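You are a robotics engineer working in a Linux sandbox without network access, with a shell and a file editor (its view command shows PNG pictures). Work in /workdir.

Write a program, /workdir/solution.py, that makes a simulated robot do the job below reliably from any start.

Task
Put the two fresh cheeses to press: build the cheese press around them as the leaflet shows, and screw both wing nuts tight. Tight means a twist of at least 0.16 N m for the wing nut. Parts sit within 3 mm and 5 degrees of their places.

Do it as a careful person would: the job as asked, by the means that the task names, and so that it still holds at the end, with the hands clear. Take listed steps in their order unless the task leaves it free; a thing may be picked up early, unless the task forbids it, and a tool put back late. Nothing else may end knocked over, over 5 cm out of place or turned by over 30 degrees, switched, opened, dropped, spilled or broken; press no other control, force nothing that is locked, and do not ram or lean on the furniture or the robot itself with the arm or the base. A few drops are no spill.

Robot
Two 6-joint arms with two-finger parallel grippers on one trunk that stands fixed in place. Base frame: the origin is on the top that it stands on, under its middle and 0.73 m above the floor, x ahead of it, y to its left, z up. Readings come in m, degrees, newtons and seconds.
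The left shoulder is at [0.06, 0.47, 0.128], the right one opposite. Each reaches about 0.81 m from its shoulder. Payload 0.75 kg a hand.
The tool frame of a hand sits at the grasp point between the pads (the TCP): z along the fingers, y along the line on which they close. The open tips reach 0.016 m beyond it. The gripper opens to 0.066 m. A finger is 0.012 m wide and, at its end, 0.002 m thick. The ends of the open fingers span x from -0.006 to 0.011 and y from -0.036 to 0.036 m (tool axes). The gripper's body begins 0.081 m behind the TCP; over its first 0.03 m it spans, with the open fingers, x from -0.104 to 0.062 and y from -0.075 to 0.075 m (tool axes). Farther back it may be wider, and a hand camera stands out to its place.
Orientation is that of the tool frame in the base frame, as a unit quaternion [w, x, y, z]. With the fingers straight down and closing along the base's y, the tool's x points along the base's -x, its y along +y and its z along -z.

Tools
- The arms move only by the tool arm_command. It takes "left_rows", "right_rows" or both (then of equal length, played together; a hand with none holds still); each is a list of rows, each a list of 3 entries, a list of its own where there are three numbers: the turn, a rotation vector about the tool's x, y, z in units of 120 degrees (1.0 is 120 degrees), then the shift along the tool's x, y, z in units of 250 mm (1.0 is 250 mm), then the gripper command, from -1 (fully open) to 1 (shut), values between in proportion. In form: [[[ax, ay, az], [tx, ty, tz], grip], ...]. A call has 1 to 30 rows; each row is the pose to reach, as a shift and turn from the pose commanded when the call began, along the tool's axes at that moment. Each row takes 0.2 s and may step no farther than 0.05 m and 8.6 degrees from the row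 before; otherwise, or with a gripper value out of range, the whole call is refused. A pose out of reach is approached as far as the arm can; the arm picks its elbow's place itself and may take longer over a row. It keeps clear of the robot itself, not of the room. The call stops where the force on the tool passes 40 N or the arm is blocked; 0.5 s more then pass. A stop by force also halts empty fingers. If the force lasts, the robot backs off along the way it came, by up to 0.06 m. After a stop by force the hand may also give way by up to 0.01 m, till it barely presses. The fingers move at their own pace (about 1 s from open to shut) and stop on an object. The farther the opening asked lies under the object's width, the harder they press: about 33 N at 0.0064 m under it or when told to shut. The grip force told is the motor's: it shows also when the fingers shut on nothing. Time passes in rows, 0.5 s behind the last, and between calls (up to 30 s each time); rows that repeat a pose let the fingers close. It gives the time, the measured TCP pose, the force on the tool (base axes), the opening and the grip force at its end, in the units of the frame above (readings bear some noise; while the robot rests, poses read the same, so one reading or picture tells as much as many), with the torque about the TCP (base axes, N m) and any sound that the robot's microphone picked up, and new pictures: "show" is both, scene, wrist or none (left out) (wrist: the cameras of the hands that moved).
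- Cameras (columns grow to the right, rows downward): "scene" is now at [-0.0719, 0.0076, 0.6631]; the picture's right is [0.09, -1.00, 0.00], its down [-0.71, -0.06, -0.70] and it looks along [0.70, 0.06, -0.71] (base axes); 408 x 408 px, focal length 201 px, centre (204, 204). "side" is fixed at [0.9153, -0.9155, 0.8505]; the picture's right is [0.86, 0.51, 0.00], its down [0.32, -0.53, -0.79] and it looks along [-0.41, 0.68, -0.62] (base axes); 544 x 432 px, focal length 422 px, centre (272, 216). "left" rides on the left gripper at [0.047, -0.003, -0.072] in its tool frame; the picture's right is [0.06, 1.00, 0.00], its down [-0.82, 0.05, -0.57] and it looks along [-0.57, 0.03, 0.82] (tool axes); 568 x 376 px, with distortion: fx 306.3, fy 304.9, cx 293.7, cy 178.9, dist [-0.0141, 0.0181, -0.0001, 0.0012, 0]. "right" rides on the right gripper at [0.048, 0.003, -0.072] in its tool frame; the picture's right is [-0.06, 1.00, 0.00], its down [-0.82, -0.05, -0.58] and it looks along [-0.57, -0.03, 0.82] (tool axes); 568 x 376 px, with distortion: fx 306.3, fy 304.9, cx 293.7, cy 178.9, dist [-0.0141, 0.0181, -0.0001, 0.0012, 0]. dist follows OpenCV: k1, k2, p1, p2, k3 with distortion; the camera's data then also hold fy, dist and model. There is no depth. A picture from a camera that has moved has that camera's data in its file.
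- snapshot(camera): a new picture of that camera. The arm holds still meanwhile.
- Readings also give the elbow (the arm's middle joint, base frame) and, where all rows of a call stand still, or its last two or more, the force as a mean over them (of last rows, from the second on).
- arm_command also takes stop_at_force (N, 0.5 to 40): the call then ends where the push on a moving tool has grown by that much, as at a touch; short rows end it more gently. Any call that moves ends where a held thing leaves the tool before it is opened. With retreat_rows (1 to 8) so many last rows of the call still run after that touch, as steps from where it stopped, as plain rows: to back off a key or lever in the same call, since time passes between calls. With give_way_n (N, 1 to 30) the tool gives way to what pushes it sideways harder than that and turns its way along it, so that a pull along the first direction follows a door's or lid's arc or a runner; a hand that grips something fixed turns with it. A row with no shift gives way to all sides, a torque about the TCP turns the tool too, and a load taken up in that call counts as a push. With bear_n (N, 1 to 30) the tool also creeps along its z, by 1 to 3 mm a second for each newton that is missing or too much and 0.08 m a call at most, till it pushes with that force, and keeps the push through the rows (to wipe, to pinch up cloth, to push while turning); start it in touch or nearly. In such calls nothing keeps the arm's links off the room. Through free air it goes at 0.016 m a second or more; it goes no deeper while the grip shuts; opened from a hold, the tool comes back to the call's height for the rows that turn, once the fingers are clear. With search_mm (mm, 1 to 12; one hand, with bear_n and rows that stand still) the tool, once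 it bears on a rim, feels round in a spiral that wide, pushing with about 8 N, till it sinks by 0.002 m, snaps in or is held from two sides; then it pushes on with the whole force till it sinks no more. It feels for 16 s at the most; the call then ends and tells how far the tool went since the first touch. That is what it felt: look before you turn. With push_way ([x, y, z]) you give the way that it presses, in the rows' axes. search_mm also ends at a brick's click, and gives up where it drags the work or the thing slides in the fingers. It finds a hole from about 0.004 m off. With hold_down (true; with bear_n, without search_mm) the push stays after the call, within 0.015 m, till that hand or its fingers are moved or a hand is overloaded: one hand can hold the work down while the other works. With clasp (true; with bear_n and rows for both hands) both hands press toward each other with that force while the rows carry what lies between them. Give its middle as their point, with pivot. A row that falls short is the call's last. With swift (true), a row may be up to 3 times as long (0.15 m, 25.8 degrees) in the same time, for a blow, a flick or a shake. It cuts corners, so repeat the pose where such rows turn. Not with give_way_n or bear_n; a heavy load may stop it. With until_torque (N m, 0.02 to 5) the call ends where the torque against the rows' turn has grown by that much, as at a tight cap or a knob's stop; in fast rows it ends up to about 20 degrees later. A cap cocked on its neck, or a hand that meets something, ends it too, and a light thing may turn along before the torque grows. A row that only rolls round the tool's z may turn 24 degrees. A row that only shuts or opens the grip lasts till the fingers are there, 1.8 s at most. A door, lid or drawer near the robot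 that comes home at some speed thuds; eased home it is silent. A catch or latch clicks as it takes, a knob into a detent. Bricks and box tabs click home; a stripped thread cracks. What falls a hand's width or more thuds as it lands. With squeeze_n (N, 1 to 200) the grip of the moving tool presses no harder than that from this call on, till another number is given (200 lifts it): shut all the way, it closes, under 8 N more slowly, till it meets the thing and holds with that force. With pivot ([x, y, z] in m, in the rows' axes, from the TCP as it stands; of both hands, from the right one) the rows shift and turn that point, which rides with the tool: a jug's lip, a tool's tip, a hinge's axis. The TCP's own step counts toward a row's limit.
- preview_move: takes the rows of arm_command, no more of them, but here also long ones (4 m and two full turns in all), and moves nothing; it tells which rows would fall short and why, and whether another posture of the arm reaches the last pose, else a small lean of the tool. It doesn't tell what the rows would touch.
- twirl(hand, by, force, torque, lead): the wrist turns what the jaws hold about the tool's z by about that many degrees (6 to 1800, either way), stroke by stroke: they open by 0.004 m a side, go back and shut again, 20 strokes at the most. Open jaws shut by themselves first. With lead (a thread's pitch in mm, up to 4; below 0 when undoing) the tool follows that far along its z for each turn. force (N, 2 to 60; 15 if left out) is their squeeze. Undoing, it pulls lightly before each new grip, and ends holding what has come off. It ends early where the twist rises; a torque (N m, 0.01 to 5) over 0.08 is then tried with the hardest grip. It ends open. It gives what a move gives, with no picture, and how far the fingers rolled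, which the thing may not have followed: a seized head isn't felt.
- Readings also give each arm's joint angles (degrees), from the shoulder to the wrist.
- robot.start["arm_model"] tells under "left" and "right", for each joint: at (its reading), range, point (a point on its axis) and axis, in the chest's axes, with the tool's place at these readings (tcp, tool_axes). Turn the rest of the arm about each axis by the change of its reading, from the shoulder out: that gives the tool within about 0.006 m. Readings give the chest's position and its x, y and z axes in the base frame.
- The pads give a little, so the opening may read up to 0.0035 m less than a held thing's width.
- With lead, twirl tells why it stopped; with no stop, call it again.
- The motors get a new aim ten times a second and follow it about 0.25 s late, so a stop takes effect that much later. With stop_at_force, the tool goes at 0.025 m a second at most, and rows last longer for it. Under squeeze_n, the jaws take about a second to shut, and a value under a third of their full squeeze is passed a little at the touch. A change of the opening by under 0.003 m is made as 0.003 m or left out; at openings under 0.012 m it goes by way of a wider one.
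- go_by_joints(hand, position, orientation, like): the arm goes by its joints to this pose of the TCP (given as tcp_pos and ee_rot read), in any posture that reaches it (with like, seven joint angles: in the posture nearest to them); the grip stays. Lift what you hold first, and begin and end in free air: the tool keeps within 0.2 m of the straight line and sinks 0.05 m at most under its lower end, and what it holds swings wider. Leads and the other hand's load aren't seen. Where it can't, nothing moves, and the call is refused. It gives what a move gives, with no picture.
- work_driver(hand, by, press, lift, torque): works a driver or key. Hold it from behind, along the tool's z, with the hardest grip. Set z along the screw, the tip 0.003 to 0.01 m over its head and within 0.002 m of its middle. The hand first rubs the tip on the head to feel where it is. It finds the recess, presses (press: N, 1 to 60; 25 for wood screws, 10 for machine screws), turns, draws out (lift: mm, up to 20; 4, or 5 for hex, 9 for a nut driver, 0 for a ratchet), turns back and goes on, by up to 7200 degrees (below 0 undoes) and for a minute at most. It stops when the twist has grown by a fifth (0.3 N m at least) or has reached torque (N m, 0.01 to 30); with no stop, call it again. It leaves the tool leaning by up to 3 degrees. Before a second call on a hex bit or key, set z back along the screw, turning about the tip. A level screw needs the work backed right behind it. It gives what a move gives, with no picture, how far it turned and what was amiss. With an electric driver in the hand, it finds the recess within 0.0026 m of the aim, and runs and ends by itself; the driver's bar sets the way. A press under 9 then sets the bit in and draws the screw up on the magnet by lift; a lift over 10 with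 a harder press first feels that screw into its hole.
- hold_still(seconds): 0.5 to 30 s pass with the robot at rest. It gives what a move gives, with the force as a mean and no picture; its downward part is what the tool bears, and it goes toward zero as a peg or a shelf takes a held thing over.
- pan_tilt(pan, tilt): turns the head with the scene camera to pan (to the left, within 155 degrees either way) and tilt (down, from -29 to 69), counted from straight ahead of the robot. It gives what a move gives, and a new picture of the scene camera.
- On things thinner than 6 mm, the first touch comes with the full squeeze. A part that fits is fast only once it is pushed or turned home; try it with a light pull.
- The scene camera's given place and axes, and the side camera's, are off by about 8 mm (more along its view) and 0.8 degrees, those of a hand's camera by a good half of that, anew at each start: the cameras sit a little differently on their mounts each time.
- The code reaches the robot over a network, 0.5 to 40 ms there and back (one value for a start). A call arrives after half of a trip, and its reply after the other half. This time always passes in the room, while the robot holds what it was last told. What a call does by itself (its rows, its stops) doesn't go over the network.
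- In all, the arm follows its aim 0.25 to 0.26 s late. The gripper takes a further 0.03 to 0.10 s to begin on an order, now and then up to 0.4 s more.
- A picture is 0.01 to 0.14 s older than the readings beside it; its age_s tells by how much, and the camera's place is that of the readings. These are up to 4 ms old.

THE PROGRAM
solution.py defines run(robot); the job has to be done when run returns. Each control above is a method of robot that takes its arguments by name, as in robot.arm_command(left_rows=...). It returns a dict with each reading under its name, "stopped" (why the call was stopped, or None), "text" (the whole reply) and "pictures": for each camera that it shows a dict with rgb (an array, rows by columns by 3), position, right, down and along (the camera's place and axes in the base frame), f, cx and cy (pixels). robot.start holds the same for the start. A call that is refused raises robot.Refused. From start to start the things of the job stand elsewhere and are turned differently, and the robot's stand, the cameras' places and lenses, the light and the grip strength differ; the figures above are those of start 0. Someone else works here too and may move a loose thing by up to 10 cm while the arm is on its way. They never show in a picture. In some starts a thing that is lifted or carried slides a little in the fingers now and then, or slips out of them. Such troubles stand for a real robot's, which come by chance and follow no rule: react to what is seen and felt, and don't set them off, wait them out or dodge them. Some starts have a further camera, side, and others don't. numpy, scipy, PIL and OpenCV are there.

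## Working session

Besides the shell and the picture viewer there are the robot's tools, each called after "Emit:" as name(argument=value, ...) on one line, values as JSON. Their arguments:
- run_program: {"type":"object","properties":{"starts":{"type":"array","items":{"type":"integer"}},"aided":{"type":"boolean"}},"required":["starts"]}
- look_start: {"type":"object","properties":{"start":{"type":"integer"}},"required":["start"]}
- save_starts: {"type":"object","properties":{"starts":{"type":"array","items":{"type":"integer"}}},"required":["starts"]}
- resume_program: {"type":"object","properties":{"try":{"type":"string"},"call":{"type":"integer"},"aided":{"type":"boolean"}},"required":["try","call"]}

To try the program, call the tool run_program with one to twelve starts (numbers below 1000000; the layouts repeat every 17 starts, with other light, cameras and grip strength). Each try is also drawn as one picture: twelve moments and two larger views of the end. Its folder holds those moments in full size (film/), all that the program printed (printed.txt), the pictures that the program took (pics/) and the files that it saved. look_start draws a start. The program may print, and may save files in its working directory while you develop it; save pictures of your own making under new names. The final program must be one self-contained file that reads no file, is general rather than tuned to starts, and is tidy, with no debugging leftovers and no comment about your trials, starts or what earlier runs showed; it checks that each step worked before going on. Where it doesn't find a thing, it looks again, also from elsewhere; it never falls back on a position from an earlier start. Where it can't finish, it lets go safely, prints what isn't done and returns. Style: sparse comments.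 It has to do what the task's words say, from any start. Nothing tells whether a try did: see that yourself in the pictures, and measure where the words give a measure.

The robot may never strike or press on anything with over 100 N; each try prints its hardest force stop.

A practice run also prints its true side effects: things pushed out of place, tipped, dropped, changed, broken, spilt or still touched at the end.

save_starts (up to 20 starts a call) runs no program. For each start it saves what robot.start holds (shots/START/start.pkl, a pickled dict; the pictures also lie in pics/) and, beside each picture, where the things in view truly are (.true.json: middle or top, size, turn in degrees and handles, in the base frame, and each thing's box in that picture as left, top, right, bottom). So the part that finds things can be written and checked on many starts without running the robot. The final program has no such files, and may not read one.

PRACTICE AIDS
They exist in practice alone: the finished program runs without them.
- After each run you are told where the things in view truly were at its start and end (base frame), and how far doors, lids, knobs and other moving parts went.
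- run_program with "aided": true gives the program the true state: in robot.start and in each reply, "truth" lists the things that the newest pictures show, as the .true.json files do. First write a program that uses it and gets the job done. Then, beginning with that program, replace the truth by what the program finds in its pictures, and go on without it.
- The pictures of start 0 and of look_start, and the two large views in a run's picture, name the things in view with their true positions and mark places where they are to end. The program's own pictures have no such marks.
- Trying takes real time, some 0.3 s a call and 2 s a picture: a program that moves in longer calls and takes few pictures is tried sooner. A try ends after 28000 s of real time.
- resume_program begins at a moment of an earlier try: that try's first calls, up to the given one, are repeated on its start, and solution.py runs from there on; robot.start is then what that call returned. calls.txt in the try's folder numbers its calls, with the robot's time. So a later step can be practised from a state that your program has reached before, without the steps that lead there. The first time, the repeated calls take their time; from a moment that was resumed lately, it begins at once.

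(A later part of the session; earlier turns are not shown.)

View /workdir/dev/m.png

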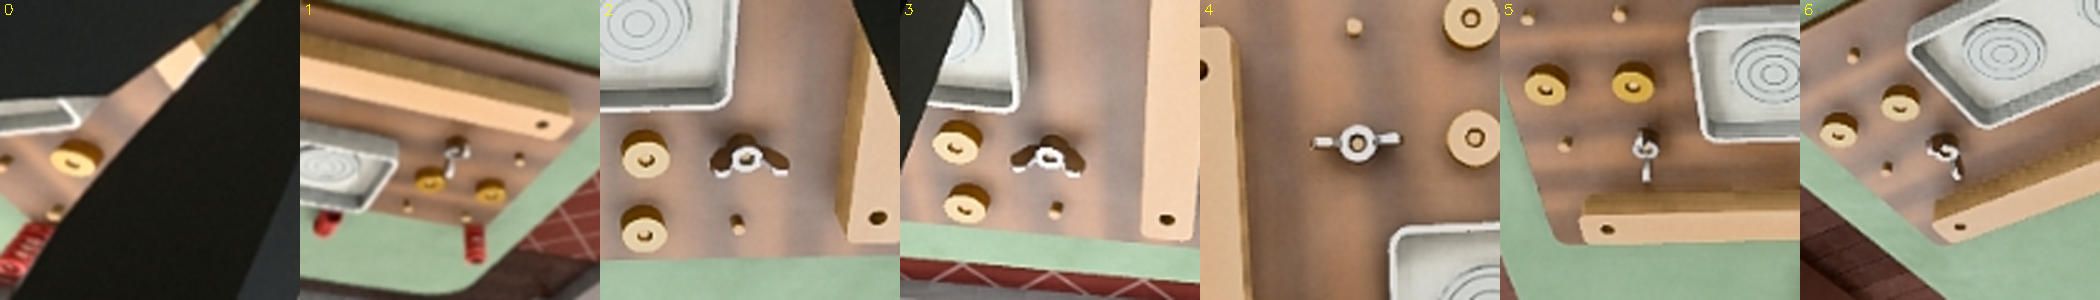

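```bash
cd /workdir/dev; wc -l src/*.py; cat src/a_* src/b_* src/c_*
```

```text
  121 src/a_geom.py
  118 src/b_shapes.py
   87 src/c_kinds.py
  201 src/d_arm.py
  243 src/e_view.py
   89 src/f_belief.py
  165 src/g_motion.py
  128 src/h_look.py
  166 src/h_seek.py
  119 src/i_grip.py
  258 src/i_handle.py
  139 src/j_press.py
   83 src/k_screw.py
  103 src/l_job.py
 2020 total
"""Builds the cheese press around the two cheeses and tightens its wing nuts.

Every part has a small solid model that is fitted to the edges in the hand cameras' pictures.
One Kalman filter holds the poses of the parts together with the errors of both arms and their
cameras, so each picture also calibrates the robot. Lengths are in metres, angles in degrees.
"""
from contextlib import suppress
from itertools import product
from operator import itemgetter

import cv2
import numpy as np
from scipy.linalg import block_diag
from scipy.spatial import ConvexHull
from scipy.spatial.transform import Rotation

MM = 0.001
X, Y, Z = np.eye(3)
first = itemgetter(0)


class Trouble(Exception):
    """A step did not work."""


class Stuck(Exception):
    """The job cannot be finished."""


class NoWay(Trouble):
    """No path to a posture is free."""


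class Lost(Trouble):
    def __init__(self, thing):
        super().__init__(f"a {thing.kind.name} is not where it should be")
        self.thing = thing


# ---------------------------------------------------------------- geometry

def unit(v):
    return v / (np.linalg.norm(v, axis=-1, keepdims=True) + 1e-12)


def norm(v):
    return float(np.linalg.norm(v))


def turn(rotation):
    return cv2.Rodrigues(np.radians(np.asarray(rotation, float)))[0]


def rotvec(R):
    return Rotation.from_matrix(R).as_rotvec(degrees=True)


def pose(p=(0, 0, 0), R=np.eye(3)):
    T = np.eye(4)
    T[:3, :3], T[:3, 3] = R, p
    return T


def flat(x, y, z=0.0, yaw=0.0):
    return pose((x, y, z), turn(Z * yaw))


def pointing(p, azimuth, lean):
    """A tool pose whose fingers point down and lean towards the azimuth."""
    return pose(p, turn(Z * azimuth) @ turn(Y * (180 - lean)))


def inv(T):
    return pose(-T[:3, :3].T @ T[:3, 3], T[:3, :3].T)


def apply(T, points):
    return np.asarray(points) @ T[:3, :3].T + T[:3, 3]


def shifted(T, shift):
    return pose(T[:3, 3] + shift, T[:3, :3])


def turned(T, rotation, about):
    R = turn(rotation)
    return pose(about + R @ (T[:3, 3] - about), R @ T[:3, :3])


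def nudged(T, step):
    """T after a step of three shifts (mm) and three turns about its own origin."""
    return pose(T[:3, 3] + step[:3] * MM, turn(step[3:]) @ T[:3, :3])


def step_to(A, B):
    return np.r_[(B[:3, 3] - A[:3, 3]) / MM, rotvec(B[:3, :3] @ A[:3, :3].T)]


def between(A, B):
    """Poses along the straight way from A to B."""
    step = step_to(A, B)
    count = int(np.abs(step).max() / 10) + 1
    return [nudged(A, step * k / count) for k in range(1, count + 1)]


def angle(a, b):
    return float(np.degrees(np.arccos(np.clip(unit(a) @ unit(b), -1, 1))))


def heading(v):
    return float(np.degrees(np.arctan2(v[1], v[0])))


def wrap(a, period=360.0):
    return (a + period / 2) % period - period / 2


def turn_onto(a, b):
    return unit(np.cross(a, b)) * angle(a, b)


# ---------------------------------------------------------------- shapes

def ring(r, z, x=0.0, y=0.0, n=32):
    a = np.arange(n) * 2 * np.pi / n
    r = r * (1 + 1 / np.cos(np.pi / n)) / 2
    return np.c_[x + r * np.cos(a), y + r * np.sin(a), np.full(n, z)] * MM


def lathe(*profile, x=0.0, y=0.0):
    return np.vstack([ring(r, z, x, y) for r, z in profile])


def drum(r, z0, z1, x=0.0, y=0.0):
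    return lathe((r, z0), (r, z1), x=x, y=y)


def slab(length, width, z0, z1, corner=0.0):
    dx, dy = length / 2 - corner, width / 2 - corner
    return np.vstack([ring(corner, z, sx * dx, sy * dy, 20)
                      for z in (z0, z1) for sx in (-1, 1) for sy in (-1, 1)])


def mirrored(points, axis):
    return points * (1 - 2 * axis)


class Hull:
    def __init__(self, points):
        hull = ConvexHull(points)
        self.corners = points[hull.vertices]
        self.planes = np.unique(hull.equations.round(6), axis=0)
        face = np.repeat(np.arange(len(hull.simplices)), 3)
        k = np.tile(np.arange(3), len(hull.simplices))
        other = hull.neighbors[face, k]
        n1, n2 = hull.equations[face, :3], hull.equations[other, :3]
        bend = (n1 * n2).sum(1)
        keep = (face < other) & (bend < 0.9999)
        self.a = points[hull.simplices[face, (k + 1) % 3]][keep]
        self.b = points[hull.simplices[face, (k + 2) % 3]][keep]
        self.n1, self.n2, self.sharp = n1[keep], n2[keep], bend[keep] < 0.5
        self.centre = (points.min(0) + points.max(0)) / 2
        self.radius = np.linalg.norm(points - self.centre, axis=1).max()

    def span(self, eye, rays, grow):
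        """The stretch of each ray (0 at the eye, 1 at its end) that lies inside."""
        height = self.planes[:, :3] @ eye + self.planes[:, 3] - grow
        rate = rays @ self.planes[:, :3].T
        t = -height / np.where(np.abs(rate) < 1e-12, 1e-12, rate)
        return np.where(rate < 0, t, 0).max(1), np.where(rate >= 0, t, 1).min(1).clip(max=1)

    def depth(self, points):
        return (points @ self.planes[:, :3].T + self.planes[:, 3]).max(-1)


class Solid(Hull):
    """A convex body of one material, less its convex hollows."""

    def __init__(self, skin, points, *hollows):
        super().__init__(points)
        self.skin, self.hollows = skin, [Hull(h) for h in hollows]
        self.walls = [h.planes[np.abs(h.planes[:, None] - self.planes).max(2).min(1) > 1e-5]
                      for h in self.hollows]

    def distance(self, points):
        return np.max([self.depth(points)] + [-(points @ w[:, :3].T + w[:, 3]).max(-1)
                                              for w in self.walls], axis=0)

    def entry(self, eye, rays):
        """Where along each ray it first meets the body; 1 if it misses."""
        t0, t1 = self.span(eye, rays, 0)
        for hollow in self.hollows:
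            h0, h1 = hollow.span(eye, rays, 0.01 * MM)
            t0 = np.where((h0 <= t0) & (h1 > t0), h1, t0)
        return np.where(t0 < t1, t0, 1)

    def hides(self, eye, points):
        rays = points - eye
        length, centre = np.linalg.norm(rays, axis=1), self.centre - eye
        hidden = centre @ centre - (rays @ centre / length) ** 2 < self.radius ** 2
        near = rays[hidden]
        if not len(near):
            return hidden
        t0, t1 = self.span(eye, near, -0.15 * MM)
        inside = t1 - t0
        for hollow in self.hollows:
            h0, h1 = hollow.span(eye, near, 0.15 * MM)
            inside -= np.clip(np.minimum(t1, h1) - np.maximum(t0, h0), 0, None)
        hidden[hidden] = inside * length[hidden] > 0.1 * MM
        return hidden

    def frame(self, spacing):
        """Points along the sharp edges."""
        points = np.vstack([np.linspace(a, b, int(norm(b - a) / spacing) + 2)
                            for a, b in zip(self.a[self.sharp], self.b[self.sharp])] + [self.corners])
        return points[np.unique(np.rint(points / spacing), axis=0, return_index=True)[1]]

    def outline(self, eye, spacing):
        """Points on the outline and the sharp edges: place, direction, outward side, is outline."""
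        found = []
        for hull in [self] + self.hollows:
            front1 = ((eye - hull.a) * hull.n1).sum(1) > 0
            front2 = ((eye - hull.a) * hull.n2).sum(1) > 0
            if hull is self:
                rim = front1 != front2
                use, side = rim | (hull.sharp & front1), hull.n1 + hull.n2
            else:
                use = hull.sharp & (self.depth(hull.a) > -1e-5) & (self.depth(hull.b) > -1e-5)
                side = -np.where(np.abs(hull.n1[:, 2:]) < 0.5, hull.n1, hull.n2)
                rim = ((eye - hull.a) * side).sum(1) < 0
            a, along = hull.a[use], (hull.b - hull.a)[use]
            ends = np.r_[0, np.cumsum(np.linalg.norm(along, axis=1))]
            at = np.arange(spacing / 2, ends[-1], spacing)
            i = np.searchsorted(ends, at) - 1
            t = (at - ends[i]) / (ends[i + 1] - ends[i])
            found.append((a[i] + along[i] * t[:, None], unit(along[i]), side[use][i], rim[use][i]))
        return [np.concatenate(column) for column in zip(*found)]


# ---------------------------------------------------------------- the parts (sizes in mm)

class Kind:
    """A sort of part. It looks the same after a turn by `spin` about its z (0: it is round) and,
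    if it flips, upside down. It can rest at the given tilts about its x."""

    def __init__(self, name, spin, *solids, flips=False, tilts=(0,)):
        self.name, self.spin, self.solids, self.flips, self.tilts = name, spin, solids, flips, tilts
        self.skin, self.corners = solids[0].skin, np.vstack([solid.corners for solid in solids])
        self.half = np.abs(self.corners).max(0)
        self.radius = np.linalg.norm(self.corners, axis=1).max()
        frame = np.vstack([solid.frame(max(self.radius / 12, 5 * MM)) for solid in solids])
        self.balls = np.c_[frame, np.zeros(len(frame))]

    def distance(self, points):
        return np.min([solid.distance(points) for solid in self.solids], axis=0)

    def resting(self, place, tilt, yaw):
        R = turn(Z * yaw) @ turn(X * tilt)
        return pose(place - Z * (self.corners @ R[2]).min(), R)


def spun(T, step):
    return [T @ flat(0, 0, yaw=yaw) for yaw in range(0, 360, step)]


def likenesses(kind, T):
    """The poses in which a part looks just as it does at T."""
    if not kind.spin:
        T = T @ flat(0, 0, yaw=heading(T[2, :2]))
    return [S @ pose(R=turn(X * flip)) for S in spun(T, kind.spin or 15)
            for flip in (0, 180)[:1 + kind.flips]]


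def likeness(kind, A, B):
    return any(np.allclose(T, B, atol=0.01) for T in likenesses(kind, A))


def tube(skin, outer, inner, height):
    return Solid(skin, drum(outer, -height / 2, height / 2), drum(inner, -height / 2, height / 2))


def wedge(width, *profile):
    return np.array([(x, y, z) for y in (-width / 2, width / 2) for x, z in profile]) * MM


ROD_X, ROD_TOP, DISC_X = 102, 160.5, 39.5
FULL_OPENING, PAD = 0.066, np.array([3, 0, 16.6]) * MM
WING = np.array([(x, y, z) for y in (-1.95, 1.95) for x, z in (
    (7, -8), (12.5, -7), (20, 2), (20, 6), (18, 9), (15, 10.5), (10.5, 8.5), (7, 0))]) * MM
FINGER = np.array([(-1.8, 0.15, 16.6), (8.2, 0.15, 16.6), (-1.8, 1.5, 16.6), (8.2, 1.5, 16.6),
                   (-18.1, 4.55, -30), (23, 4.55, -30), (-12, 20.8, -30), (18, 20.8, -30)]) * MM
KNUCKLE = np.vstack([FINGER[4:], MM * np.array([(x, y, z) for y, z, xs in (
    (6, -50, (-26, 31)), (23, -42, (-22, 27)), (24, -54, (-24, 31)), (6, -78, (-22, 27)),
    (26, -78, (-22, 27))) for x in xs])])

TRAY = Kind("tray", 180, Solid("dark wood", slab(240, 300, -5, 5, 12)))
BASE = Kind("press base", 180,
            Solid("wood", slab(250, 120, 0, 22), slab(172, 92, 18, 22)),
            *[Solid("steel", drum(r, 22, top, x)) for x in (-ROD_X, ROD_X)
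              for r, top in ((3.9, ROD_TOP), (9, 24))])
PAN = Kind("whey pan", 180,
           Solid("steel", slab(170, 90, -9, 9, 10), slab(164, 84, -7, 9, 7)),
           *[Solid(skin, drum(r, -7, -1, x)) for x in (-DISC_X, DISC_X)
             for skin, r in (("steel", 25), ("groove", 21), ("groove", 14))])
HOOP = Kind("hoop", 0, tube("blue", 30, 27.2, 48), flips=True, tilts=(0, 90))
CHEESE = Kind("cheese", 0, Solid("cream", lathe((25.4, -15), (25.4, 12.3), (22.7, 15))), tilts=(0, 90))
SQUEEZED_CHEESE = Kind("cheese", 0, Solid("cream", CHEESE.corners * [1, 0.975, 1]))
FOLLOWER = Kind("follower", 0, Solid("wood", drum(26, -18, -9)), Solid("wood", drum(9, -9, 18)),
                tilts=(0, 122, 180))
BAR = Kind("bar", 180, Solid("wood", slab(240, 30, -9, 9, 6),
                             *[drum(4.5, -9, 9, x) for x in (-ROD_X, ROD_X)]), flips=True, tilts=(0, 90))
SPRING = Kind("spring", 0, tube("red", 9.7, 6.2, 30), flips=True, tilts=(0, 90))
COLLAR = Kind("collar", 0, tube("brass", 12, 4.3, 10), flips=True, tilts=(0, 90))
NUT = Kind("wing nut", 180, Solid("steel", drum(8, -10.5, 0), drum(4.25, -10.5, 0)),
           Solid("steel", WING), Solid("steel", mirrored(WING, X)), tilts=(0, 90, 180))
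PEGS = Kind("pegs", 360, *[Solid("wood", drum(3.5, 5, 13, x, y))
                           for x in (-92, -40, 12) for y in (-120, -68)])
LEAFLET = Kind("leaflet", 360, Solid("steel", wedge(420, (96.5, 0), (96.5, 3), (-53, 265), (-57, 265), (-96.5, 0))))
LEAFLET_FACE = Kind("leaflet's face", 360, Solid("steel", wedge(420, (96.5, 3), (-53, 265), (-55, 264), (94.5, 2))))
UNSEEN = Kind("unseen", 360, Solid("", wedge(720, (350, 0), (130, 270), (75, 270), (75, 0))),
              Solid("", slab(900, 1200, 0, 170) + X * 0.635))
JAW = Kind("jaw", 360, Solid("black", FINGER), Solid("black", KNUCKLE))
PALM = Kind("palm", 360, *[Solid("black", wedge(width, *profile)) for width, profile in (
    (151, ((-20, -70), (20, -70), (20, -98), (-20, -98))),
    (50, ((20, -98), (20, -140), (-80, -142), (-118, -118), (-105, -92))),
    (22, ((20, -80), (20, -95), (50, -90), (63, -80), (50, -66))))])
```

```bash
cd /workdir/dev; cat src/d_* src/e_* 
```

```text
# ---------------------------------------------------------------- arms

SHOULDERS = {"left": np.array([0.06, 0.47, 0.128]), "right": np.array([0.06, -0.47, 0.128])}
JOINT_SIGNS = {"left": np.array([-1, 1, 1, -1, 1, -1]), "right": np.ones(6)}
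JOINT_LOW = np.array([-100, -95, 28, -160, 12, -165])
JOINT_HIGH = np.array([100, 66, 160, 160, 121, 165])
UPPER_ARM, FOREARM, HAND = np.array([0.05955, 0, 0.3]), 0.3, 0.1997
JOINT_STEP = np.array([0.04, 0.06, 0.08, 0.1, 0.1, 0.15])
# Errors of an arm: its stand (6), its joints after the first (5) and its camera's mount (6).
ARM_DOUBT = np.r_[5, 5, 3, 0.4, 0.4, 0.7, 0.5, 0.5, 2, 2, 2, 5, 3, 8, 0.5, 0.5, 0.5]
ARM_DRIFT = np.r_[[0.2] * 3, [0.01] * 3, [0.02] * 2, [0.06] * 3, [0] * 6]


def balls(radius, xs, ys, zs):
    return np.array([(x, y, z, radius) for x, y, z in product(xs, ys, zs)]) * MM


FINGER_BALLS = np.vstack([balls(r, (3 - x, 3, 3 + x), [y], [z]) for r, x, y, z in (
    (1, 4.5, 1, 15.6), (1.8, 5.5, 2.4, 10), (3, 6.5, 4.2, 3), (4.6, 8.5, 6.6, -7), (6.6, 10.5, 9.8, -19),
    (9, 14, 14, -35), (12, 17, 16, -54))])
PALM_BALLS = np.pad(np.vstack([solid.frame(9 * MM) for solid in PALM.solids]), ((0, 0), (0, 1)))
HAND_BALLS = np.vstack([balls(25, [0], (-20, 20), (-45, -5)), balls(28, [0], (-58, -20, 20, 58), [-84]),
                        balls(36, (-88, -45, -5), [0], [-116]), balls(18, [48], [0], [-80])])
# From the hand over the wrist and the elbow down the upper arm.
LIMB_RADII = np.array([36, 36, 42, 42, 44, 44, 44, 40, 36, 36, 36, 36, 38, 40, 40] + [38] * 8) * MM


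def moved_balls(T, these):
    return np.c_[apply(T, these[:, :3]), these[:, 3]]


def jaw_poses(tool, opening):
    return [tool @ pose(Y * s * opening / 2, np.diag([1, s, 1])) for s in (-1, 1)]


def links(q):
    """Elbow, wrist and tool pose as seen from the shoulder."""
    R = turn(Z * q[0]) @ turn(Y * q[1])
    elbow = R @ UPPER_ARM
    R = R @ turn(Y * (q[2] - 90))
    wrist = elbow + FOREARM * R[:, 0]
    R = R @ turn(X * q[3]) @ turn(Y * q[4]) @ turn(X * q[5]) @ turn(Y * 90)
    return elbow, wrist, pose(wrist + HAND * R[:, 2], R)


def joints(T):
    """The elbow-up postures for tool poses seen from the shoulder; NaN where there is none."""
    wrist = T[..., :3, 3] - HAND * T[..., :3, 2]
    a, b, c = norm(UPPER_ARM), FOREARM, np.linalg.norm(wrist, axis=-1)
    c = np.where((c > 0.1) & (c < a + b), c, np.nan)
    kink, swing = np.arctan2(UPPER_ARM[0], UPPER_ARM[2]), np.arctan2(wrist[..., 1], wrist[..., 0])
    lift = np.arccos(wrist[..., 2] / c) - np.arccos((a * a + c * c - b * b) / (2 * a * c)) - kink
    bend = np.pi - np.arccos((a * a + b * b - c * c) / (2 * a * b)) + kink
    ahead = np.multiply.outer(np.cos(swing), X) + np.multiply.outer(np.sin(swing), Y)
    left = np.multiply.outer(np.cos(swing), Y) - np.multiply.outer(np.sin(swing), X)
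    level, steep = np.sin(lift + bend)[..., None], np.cos(lift + bend)[..., None]
    W = np.stack([level * ahead + steep * Z, left, level * Z - steep * ahead], -2) @ T[..., :3, :3]
    return np.degrees(np.stack([swing, lift, bend, np.arctan2(W[..., 1, 2], -W[..., 2, 2]),
                                np.arccos(W[..., 0, 2].clip(-1, 1)), np.arctan2(W[..., 0, 1], -W[..., 0, 0])], -1))


def sag(q):
    upper, fore = np.sin(np.radians([q[1] + 11, q[1] + q[2]]))
    return np.array([0, 1.1 * upper + 0.45 * fore, 0.55 * fore, 0, 0, 0])


class Lens:
    """The data of a camera."""

    def __init__(self, picture):
        axes = np.c_[picture["right"], picture["down"], picture["along"]]
        self.pose = pose(picture["position"], Rotation.from_matrix(axes).as_matrix())
        self.focal = np.array([picture["f"], picture.get("fy", picture["f"])])
        self.centre = np.array([picture["cx"], picture["cy"]]) - 0.5
        self.warp = picture.get("dist", np.zeros(5))
        self.size = np.array(picture["rgb"].shape[1::-1])

    def project(self, points):
        """Pixels of points that are given in the camera's frame."""
        xy = points[..., :2] / np.maximum(points[..., 2:], MM)
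        r2 = np.minimum((xy * xy).sum(-1, keepdims=True), 2)
        k1, k2, p1, p2, _ = self.warp
        xy = (xy * (1 + k1 * r2 + k2 * r2 * r2) + 2 * xy.prod(-1, keepdims=True) * [p1, p2]
              + (r2 + 2 * xy * xy) * [p2, p1])
        return xy * self.focal + self.centre


class Arm:
    """One arm: its calibration, and commands that make up for sag and joint friction."""

    def __init__(self, side, start):
        self.side, self.shoulder = side, SHOULDERS[side]
        self.errors = np.zeros(len(ARM_DOUBT))
        self.read(start)
        self.lens = Lens(start["pictures"][side])
        self.mount = inv(self.pose()) @ self.lens.pose
        self.aim, self.way, self.opening = self.q, np.zeros(6), FULL_OPENING
        self.grip = None
        self.table_colour = np.float32([150, 175, 145])
        # Per joint: what sag() misses, and half the width of the friction's dead band.
        self.lag = np.c_[[0, 0.12, 0, 0, 0.15, 0], [0.26, 0.67, 0.45, 0.17, 0.17, 0.28]]
        self.lag_cov = np.tile(np.diag([0.1, 0.07]) ** 2, (6, 1, 1))

    def read(self, reply):
        """Takes the posture that best agrees with both the joint and the tool readings."""
        q = JOINT_SIGNS[self.side] * np.delete(reply[self.side + "_joint angles"], 2)
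        R = Rotation.from_quat(np.roll(reply[self.side + "_ee_rot"], -1)).as_matrix()
        T = links(q)[2]
        noise = np.repeat([0.12, 0.06], 3)
        J = np.array([step_to(T, links(q + dq)[2]) / noise for dq in np.eye(6) * 0.05]).T
        miss = step_to(T, pose(reply[self.side + "_tcp_pos"] - self.shoulder, R)) / noise
        self.q = q + 0.05 * np.linalg.solve(J.T @ J + np.eye(6), J.T @ miss)
        self.width = reply[self.side + "_grip_width"]

    def nudge(self, step):
        self.errors = self.errors + step

    def chain(self):
        return [self]

    def stand(self):
        return nudged(pose(self.shoulder), self.errors[:6])

    def pose(self, q=None):
        return self.stand() @ links((self.q if q is None else q) + np.r_[0, self.errors[6:11]])[2]

    def camera(self, q=None):
        return self.pose(q) @ nudged(self.mount, self.errors[11:])

    def postures(self, tools):
        q = joints(inv(self.stand()) @ tools)
        return np.where((q > JOINT_LOW) & (q < JOINT_HIGH), q - np.r_[0, self.errors[6:11]], np.nan)

    def solve(self, T):
        q = self.postures(T)
        return None if np.isnan(q).any() else q

    def reach(self, T):
        """The posture for a tool pose, with the tool leant outwards if it has to be."""
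        axis = unit(np.cross(T[:3, 3] - self.shoulder, Z))
        for lean in np.arange(0, 8, 0.25) ** 2:
            q = self.solve(turned(T, axis * lean, T[:3, 3]))
            if q is not None:
                return q
        raise Trouble("a place is out of reach")

    def facing(self, point, azimuth, pitch, distance):
        """The tool pose whose camera looks at a point; a pitch of 0 is straight down."""
        T = pointing(point, azimuth, pitch - angle(self.mount[:3, 2], Z))
        return shifted(T, point - apply(T @ self.mount, Z * distance))

    def jaws(self, q):
        return [(JAW, T) for T in jaw_poses(self.pose(q), self.width - 1.5 * MM)]

    def limb(self, q):
        """Balls that cover the arm behind the hand."""
        elbow, wrist, tool = links(q + np.r_[0, self.errors[6:11]])
        centres = np.vstack([apply(tool, np.outer([-0.145, -0.172], Z)), np.linspace(wrist, elbow, 13),
                             np.outer(np.linspace(0.92, 0.35, 8), elbow)])
        return np.c_[apply(self.stand(), centres), LIMB_RADII]

    def aims(self, path, rest):
        """The commands that lead the joints through the postures of a path.

        A joint that has to move is aimed past its dead band; one at rest is aimed at its middle.
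        """
        aims, last, self.way = [], self.q, np.zeros(6)
        for q in path:
            moves = np.abs(q - last) > JOINT_STEP
            self.way = np.where(moves, np.sign(q - last), self.way)
            last = np.where(moves, q, last)
            middle = q - sag(q) - self.lag[:, 0]
            aims.append(middle + self.way * self.lag[:, 1])
        return aims + aims[-1:] + [middle] * rest

    def rows(self, aims):
        """The rows for these aims; an aim that is too far for one row is followed late."""
        origin, rows = inv(links(self.aim)[2]), [np.zeros(6)]
        for aim in aims:
            for share in np.arange(1, 0, -0.05):
                q = self.aim + share * (aim - self.aim)
                row = step_to(np.eye(4), origin @ links(q)[2])
                step = np.abs(row - rows[-1])
                if norm(step[:3]) < 49 and norm(step[3:]) < (8.5 if step[:5].max() > 1e-6 else 23.5):
                    break
            self.aim, rows = q, rows + [row]
        grip = float(np.clip(1 - 2 * self.opening / FULL_OPENING, -1, 1))
        return [[(row[3:] / 120).tolist(), (row[:3] / 250).tolist(), grip] for row in rows[1:]]

    def learn_lag(self, before, goal):
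        """Learns from where a move through free air has left the joints."""
        travel = min(norm(self.q - before), 30)
        self.lag_cov = self.lag_cov + np.diag([5e-5 + 1e-4 * travel, 1e-5 * travel])
        for j in np.flatnonzero(self.way):
            h = np.array([1, -self.way[j]])
            spread = self.lag_cov[j] @ h
            gain = spread / (h @ spread + 0.13 ** 2)
            self.lag[j] += gain * np.clip(self.q[j] - goal[j], -0.4, 0.4)
            self.lag_cov[j] -= np.outer(gain, spread)


# ---------------------------------------------------------------- pictures

# The table's colour under white light; the ranges of hue, saturation and brightness (the table's is 1).
TABLE_GREEN = np.float32([0.858, 1, 0.831])
SKINS = {"dark wood": ((12, 35), (0.2, 0.85), (0.2, 0.9)), "wood": ((24, 68), (0.14, 0.75), (0.82, 9)),
         "cream": ((25, 80), (-1, 0.33), (1.02, 9)), "steel": ((-999, 999), (-1, 0.115), (0.6, 9)),
         "blue": ((185, 230), (0.22, 2), (0.2, 9)), "red": ((-15, 13), (0.5, 2), (0.05, 9)),
         "brass": ((31, 66), (0.2, 2), (0.35, 9)), "table": ((80, 135), (0.1, 0.35), (0.5, 1.3))}
PALE = ("wood", "cream", "steel", "brass")
SUBLEVELS = np.float32(64)  # gradients are stored as whole numbers of this many to a grey level


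def within(values, limits, soft):
    return np.clip(np.minimum(values - limits[0], limits[1] - values) / soft + 0.5, 0, 1)


def sample(image, pixels):
    found = cv2.remap(image, pixels.astype(np.float32).reshape(len(pixels), -1, 2), None,
                      cv2.INTER_LINEAR)
    return found.reshape(pixels.shape[:-1] + image.shape[2:])


def packed(shares):
    return np.rint(255 * shares).astype(np.uint8)


class Sight:
    """What the camera of an arm can see from a posture."""

    def __init__(self, arm, q, other):
        self.arm, self.q, self.lens = arm, q, arm.lens
        self.hands = arm.jaws(q) + other.jaws(other.q) + [(PALM, other.pose())]
        self.limb = other.limb(other.q)
        self.taken_from = self.camera()

    def camera(self):
        return self.arm.camera(self.q)

    def pixels(self, points):
        return self.lens.project(apply(inv(self.camera()), points))

    def sees(self, points, scenery=()):
        camera = self.camera()
        local = apply(inv(camera), points)
        pixels = self.lens.project(local)
        seen = (local[:, 2] > 0.02) & (pixels > 3).all(1) & (pixels < self.lens.size - 4).all(1)
        limb = apply(inv(self.taken_from), self.limb[:, :3])
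        ahead = unit(local) @ limb.T
        seen &= ~((ahead > 0) & (ahead < np.linalg.norm(local, axis=1, keepdims=True))
                  & ((limb ** 2).sum(1) - ahead ** 2 < self.limb[:, 3] ** 2)).any(1)
        drift = camera @ inv(self.taken_from)
        things = [(kind, drift @ T) for kind, T in self.hands] + list(scenery)
        rays = unit(points[seen] - camera[:3, 3])
        for kind, T in things:
            centre = T[:3, 3] - camera[:3, 3]
            if (centre @ centre - (rays @ centre) ** 2).min(initial=np.inf) < kind.radius ** 2:
                eye, moved = apply(inv(T), camera[:3, 3]), apply(inv(T), points)
                for solid in kind.solids:
                    seen[seen] = ~solid.hides(eye, moved[seen])
        return seen


class View(Sight):
    """A picture from a hand's camera."""

    def __init__(self, picture, arm, other):
        super().__init__(arm, arm.q, other)
        self.rgb, self.spread_edges, self.skins = picture["rgb"], {}, {}
        image = self.image()
        self.gy, self.gx = np.rint(np.gradient(SUBLEVELS * image, axis=(0, 1))).astype(np.int16)
        colours = image[::4, ::4].reshape(-1, 3)
        red, green, blue = colours.T
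        table = (green > np.max([red, blue, 0.56 * (red + blue)], axis=0)) & (green > 70)
        if table.mean() > 0.04:
            arm.table_colour = np.median(colours[table], axis=0)
        self.white = arm.table_colour / TABLE_GREEN

    def image(self):
        return cv2.GaussianBlur(self.rgb.astype(np.float32), (0, 0), 0.7)

    def skin_map(self, skin, blur):
        """How much each pixel looks like a material, up to 255."""
        if (skin, blur) not in self.skins:
            if blur:
                found = cv2.GaussianBlur(self.skin_map(skin, 0), (0, 0), blur * 0.7)
            else:
                hues, saturations, brightnesses = SKINS[skin]
                image = self.image()
                colours, burnt = image / self.white, image > 249
                colours = np.where(burnt, colours.max(2, keepdims=True), colours)
                hue, saturation, _ = cv2.split(cv2.cvtColor(colours, cv2.COLOR_RGB2HSV))
                middle = sum(hues) / 2
                found = packed(within(wrap(hue - middle) + middle, hues, 2 + 1 / (saturation + 0.001))
                               * np.maximum(within(saturation, saturations, 0.05),
                                            within(saturation + 0.06 * burnt[..., 0], saturations, 0.05))
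                               * within(colours[..., 1], brightnesses, 0.15))
            self.skins[skin, blur] = found
        return self.skins[skin, blur]

    def shades(self, skin, points):
        pixels = np.rint(self.pixels(points)).astype(int).clip(0, self.lens.size - 1)
        return self.skin_map(skin, 0)[pixels[:, 1], pixels[:, 0]] / 255

    def edge_map(self, blur):
        """How near each pixel is to an edge, up to 255, for eight directions of the edge's normal."""
        if blur not in self.spread_edges:
            if blur:
                disc = cv2.getStructuringElement(cv2.MORPH_ELLIPSE, (2 * blur - 1,) * 2)
                maps = [cv2.GaussianBlur(cv2.dilate(m, disc), (0, 0), blur)
                        for m in self.edge_map(0)]
            else:
                gx, gy = self.gx / SUBLEVELS, self.gy / SUBLEVELS
                xx, xy, yy = [np.einsum("ijk,ijk->ij", a, b) for a, b in ((gx, gx), (gx, gy), (gy, gy))]
                turns = np.arange(8, dtype=np.float32) * np.float32(np.pi / 8)
                across = np.sqrt(np.abs([xx * c * c + 2 * xy * c * s + yy * s * s
                                         for c, s in zip(np.cos(turns), np.sin(turns))]))
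                maps = np.maximum(across - np.roll(across, 4, axis=0) - 2, 0)
                maps = packed(maps / (maps + 6))
            self.spread_edges[blur] = np.array(maps)
        return self.spread_edges[blur]

    def nearest_edges(self, pixels, normals, reach):
        """Offset and strength of the likeliest edge along each normal."""
        steps = np.arange(-reach - 1, reach + 1.1, 0.5)
        line = pixels[:, None] + steps[:, None] * normals[:, None]
        gx, gy = sample(self.gx, line) / SUBLEVELS, sample(self.gy, line) / SUBLEVELS
        nx, ny = normals.T[:, :, None, None]
        across = np.linalg.norm(gx * nx + gy * ny, axis=2)
        clean = np.maximum(across - np.linalg.norm(gx * ny - gy * nx, axis=2), 0)[:, 2:-2]
        peak = (across[:, 2:-2] >= across[:, 3:-1]) & (across[:, 2:-2] >= across[:, 1:-3])
        merit = peak * np.sqrt(clean) * np.exp(-(steps[2:-2] / reach) ** 2)
        i, best = np.arange(len(pixels)), merit.argmax(1)
        a, b, c = across[i, best], across[i, best + 2], across[i, best + 4]
        offset = steps[best + 2] + np.clip((a - c) / np.minimum(2 * (a - 2 * b + c), -1e-3), -0.5, 0.5)
        return offset, clean[i, best] * peak[i, best]


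class Trace:
    """The edges of a part that a view should show, and how they move when the part does."""

    def __init__(self, view, kind, T, scenery):
        camera = view.camera()
        eye = apply(inv(T), camera[:3, 3])
        spacing = max(3 * norm(eye) / view.lens.focal[0], kind.radius / 45)
        outlines = [solid.outline(eye, spacing) for solid in kind.solids]
        points, along, side, rim = [np.concatenate(column) for column in zip(*outlines)]
        tinted = np.concatenate([o[3] & (solid.skin == kind.skin) for o, solid in zip(outlines, kind.solids)])
        seen = view.sees(apply(T, points), [(kind, T)] + scenery)
        self.view, self.share = view, (seen & rim).sum() / max(rim.sum(), 1)
        self.points, self.along, self.side, self.rim = points[seen], along[seen], side[seen], rim[seen]
        self.weight, self.tinted, self.skin = np.where(self.rim, 1, 0.4), tinted[seen], kind.skin
        local = apply(inv(camera) @ T, self.points)
        self.pixels = view.lens.project(local)
        x, y, z = local.T
        flow = np.array([[1 / z, 0 * z, -x / z ** 2], [0 * z, 1 / z, -y / z ** 2]]).transpose(2, 0, 1)
        flow = view.lens.focal[:, None] * flow @ camera[:3, :3].T
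        tangent, outward = [np.einsum("nij,nj->ni", flow, v @ T[:3, :3].T)
                            for v in (self.along, self.side)]
        normals = unit(tangent[:, ::-1] * [1, -1])
        self.normals = normals * np.where((normals * outward).sum(1, keepdims=True) < 0, -1, 1)
        blind = kind is SQUEEZED_CHEESE and angle(eye, Z) < 25  # its bare top doesn't show its tilt
        levers = self.points * Z if blind else self.points
        turning = np.radians(np.cross((levers @ T[:3, :3].T)[:, None], flow))
        if not kind.spin:
            turning -= (turning @ T[:3, 2])[..., None] * T[:3, 2]
        self.flow = np.concatenate([flow * MM, turning], axis=2)
        self.some = slice(None, None, len(self.points) // 120 + 1)

    def blur(self, doubt):
        """The doubt of the edges' places, in pixels."""
        return np.sqrt(np.einsum("nij,jk,nik->n", self.flow, doubt, self.flow).mean())

    def moved(self, steps, out=0):
        """Rows and columns of some of the points after each step, `out` pixels outside the edges."""
        pixels = (self.pixels + out * self.normals)[self.some, :, None] + self.flow[self.some] @ steps.T
        return tuple(np.rint(pixels[:, k]).astype(int).clip(0, self.view.lens.size[k] - 1) for k in (1, 0))

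    def merits(self, steps, blur):
        """How well the edges lie on edges of the picture after each of these steps."""
        way = np.rint(np.arctan2(*self.normals[self.some].T[::-1]) * 8 / np.pi).astype(int) % 8
        weight = self.weight[self.some]
        return weight @ self.view.edge_map(blur)[(way[:, None], *self.moved(steps))] / (255 * weight.sum())

    def contrasts(self, steps, blur):
        """How much more the picture has the part's colour inside its outline than outside."""
        skin, weight = self.view.skin_map(self.skin, blur), self.tinted[self.some] / 255
        inside, outside = [weight @ skin[self.moved(steps, side * (1 + blur))] for side in (-1, 1)]
        return (inside - outside) / (255 * weight.sum() + 1)


def traces_of(views, kind, T, scenery):
    return [t for t in (Trace(view, kind, T, scenery) for view in views) if len(t.points) >= 15]


def hunt(views, kind, T, doubt, scenery):
    """Searches the range of a doubtful pose for the place where the model's edges fit best."""
    draws = np.random.default_rng(0)
    root, best = np.linalg.cholesky(doubt + np.eye(6) * 1e-6), np.zeros((1, 6))
    for scale in (1.3, 0.7, 0.4, 0.22, 0.12):
        traces = traces_of(views, kind, nudged(T, root @ best[0]), scenery)
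        spread = scale * max([t.blur(doubt) for t in traces], default=0)
        if spread < 0.8:
            break
        tries = np.vstack([best, np.repeat(best, 900 // len(best), 0) + scale * draws.normal(size=(900, 6))])
        steps, blur = (tries - best[0]) @ root.T, 1 if spread < 5 else 2 if spread < 12 else 4
        merit = np.mean([t.merits(steps, blur) + 0.3 * t.contrasts(steps, blur) for t in traces], axis=0)
        best = tries[np.argsort(0.005 * (tries ** 2).sum(1) - merit)[:12]]
    return nudged(T, root @ best[0])


class Fit:
    """The pose near T, within its doubt, at which a model best fits the edges in some views."""

    def __init__(self, views, kind, T, doubt, scenery):
        self.kind, self.merit, self.contrast, self.share = kind, 0.0, 0.0, 0.0
        self.pose = hunt(views, kind, T, doubt, scenery)
        # The seventh unknown is how far bright or dark outlines seem to swell, in pixels.
        prior = block_diag(np.linalg.inv(doubt + np.eye(6) * 1e-6), 1 / 0.2 ** 2)
        for reach in (4, 3, 2, 2):
            traces = traces_of(views, kind, self.pose, scenery)
            if not traces:
                return
            offset, strength = np.hstack([t.view.nearest_edges(t.pixels, t.normals, reach)
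                                          for t in traces])
            J = np.vstack([np.c_[np.einsum("ni,nij->nj", t.normals, t.flow), t.rim] for t in traces])
            expected = np.concatenate([t.weight for t in traces])
            found = expected * np.clip((strength - 2.5) / 8, 0, 1)
            step, pull = np.zeros(7), prior @ np.r_[step_to(self.pose, T), 0]
            for width in (1, 0.7, 0.5, 0.35, 0.35):
                weight = found / (1 + ((offset - J @ step) / (width * reach)) ** 2) ** 2 / 0.5 ** 2
                H, b = J.T @ (J * weight[:, None]), J.T @ (weight * offset)
                step = np.linalg.solve(H + prior, b + pull)
            anchor, self.pose = self.pose, nudged(self.pose, step[:6])
        self.merit = found @ np.exp(-(offset - J @ step) ** 2) / expected.sum()
        self.contrast = np.mean([t.contrasts(step[None, :6], 1) for t in traces])
        self.share = max(t.share for t in traces)
        cov = np.linalg.inv(H + np.diag([1e-4] * 6 + [prior[6, 6]]))
        self.anchor, self.step, self.cov = anchor, (cov @ b)[:6], cov[:6, :6]

    def score(self):
        return self.merit + 0.3 * self.contrast
```

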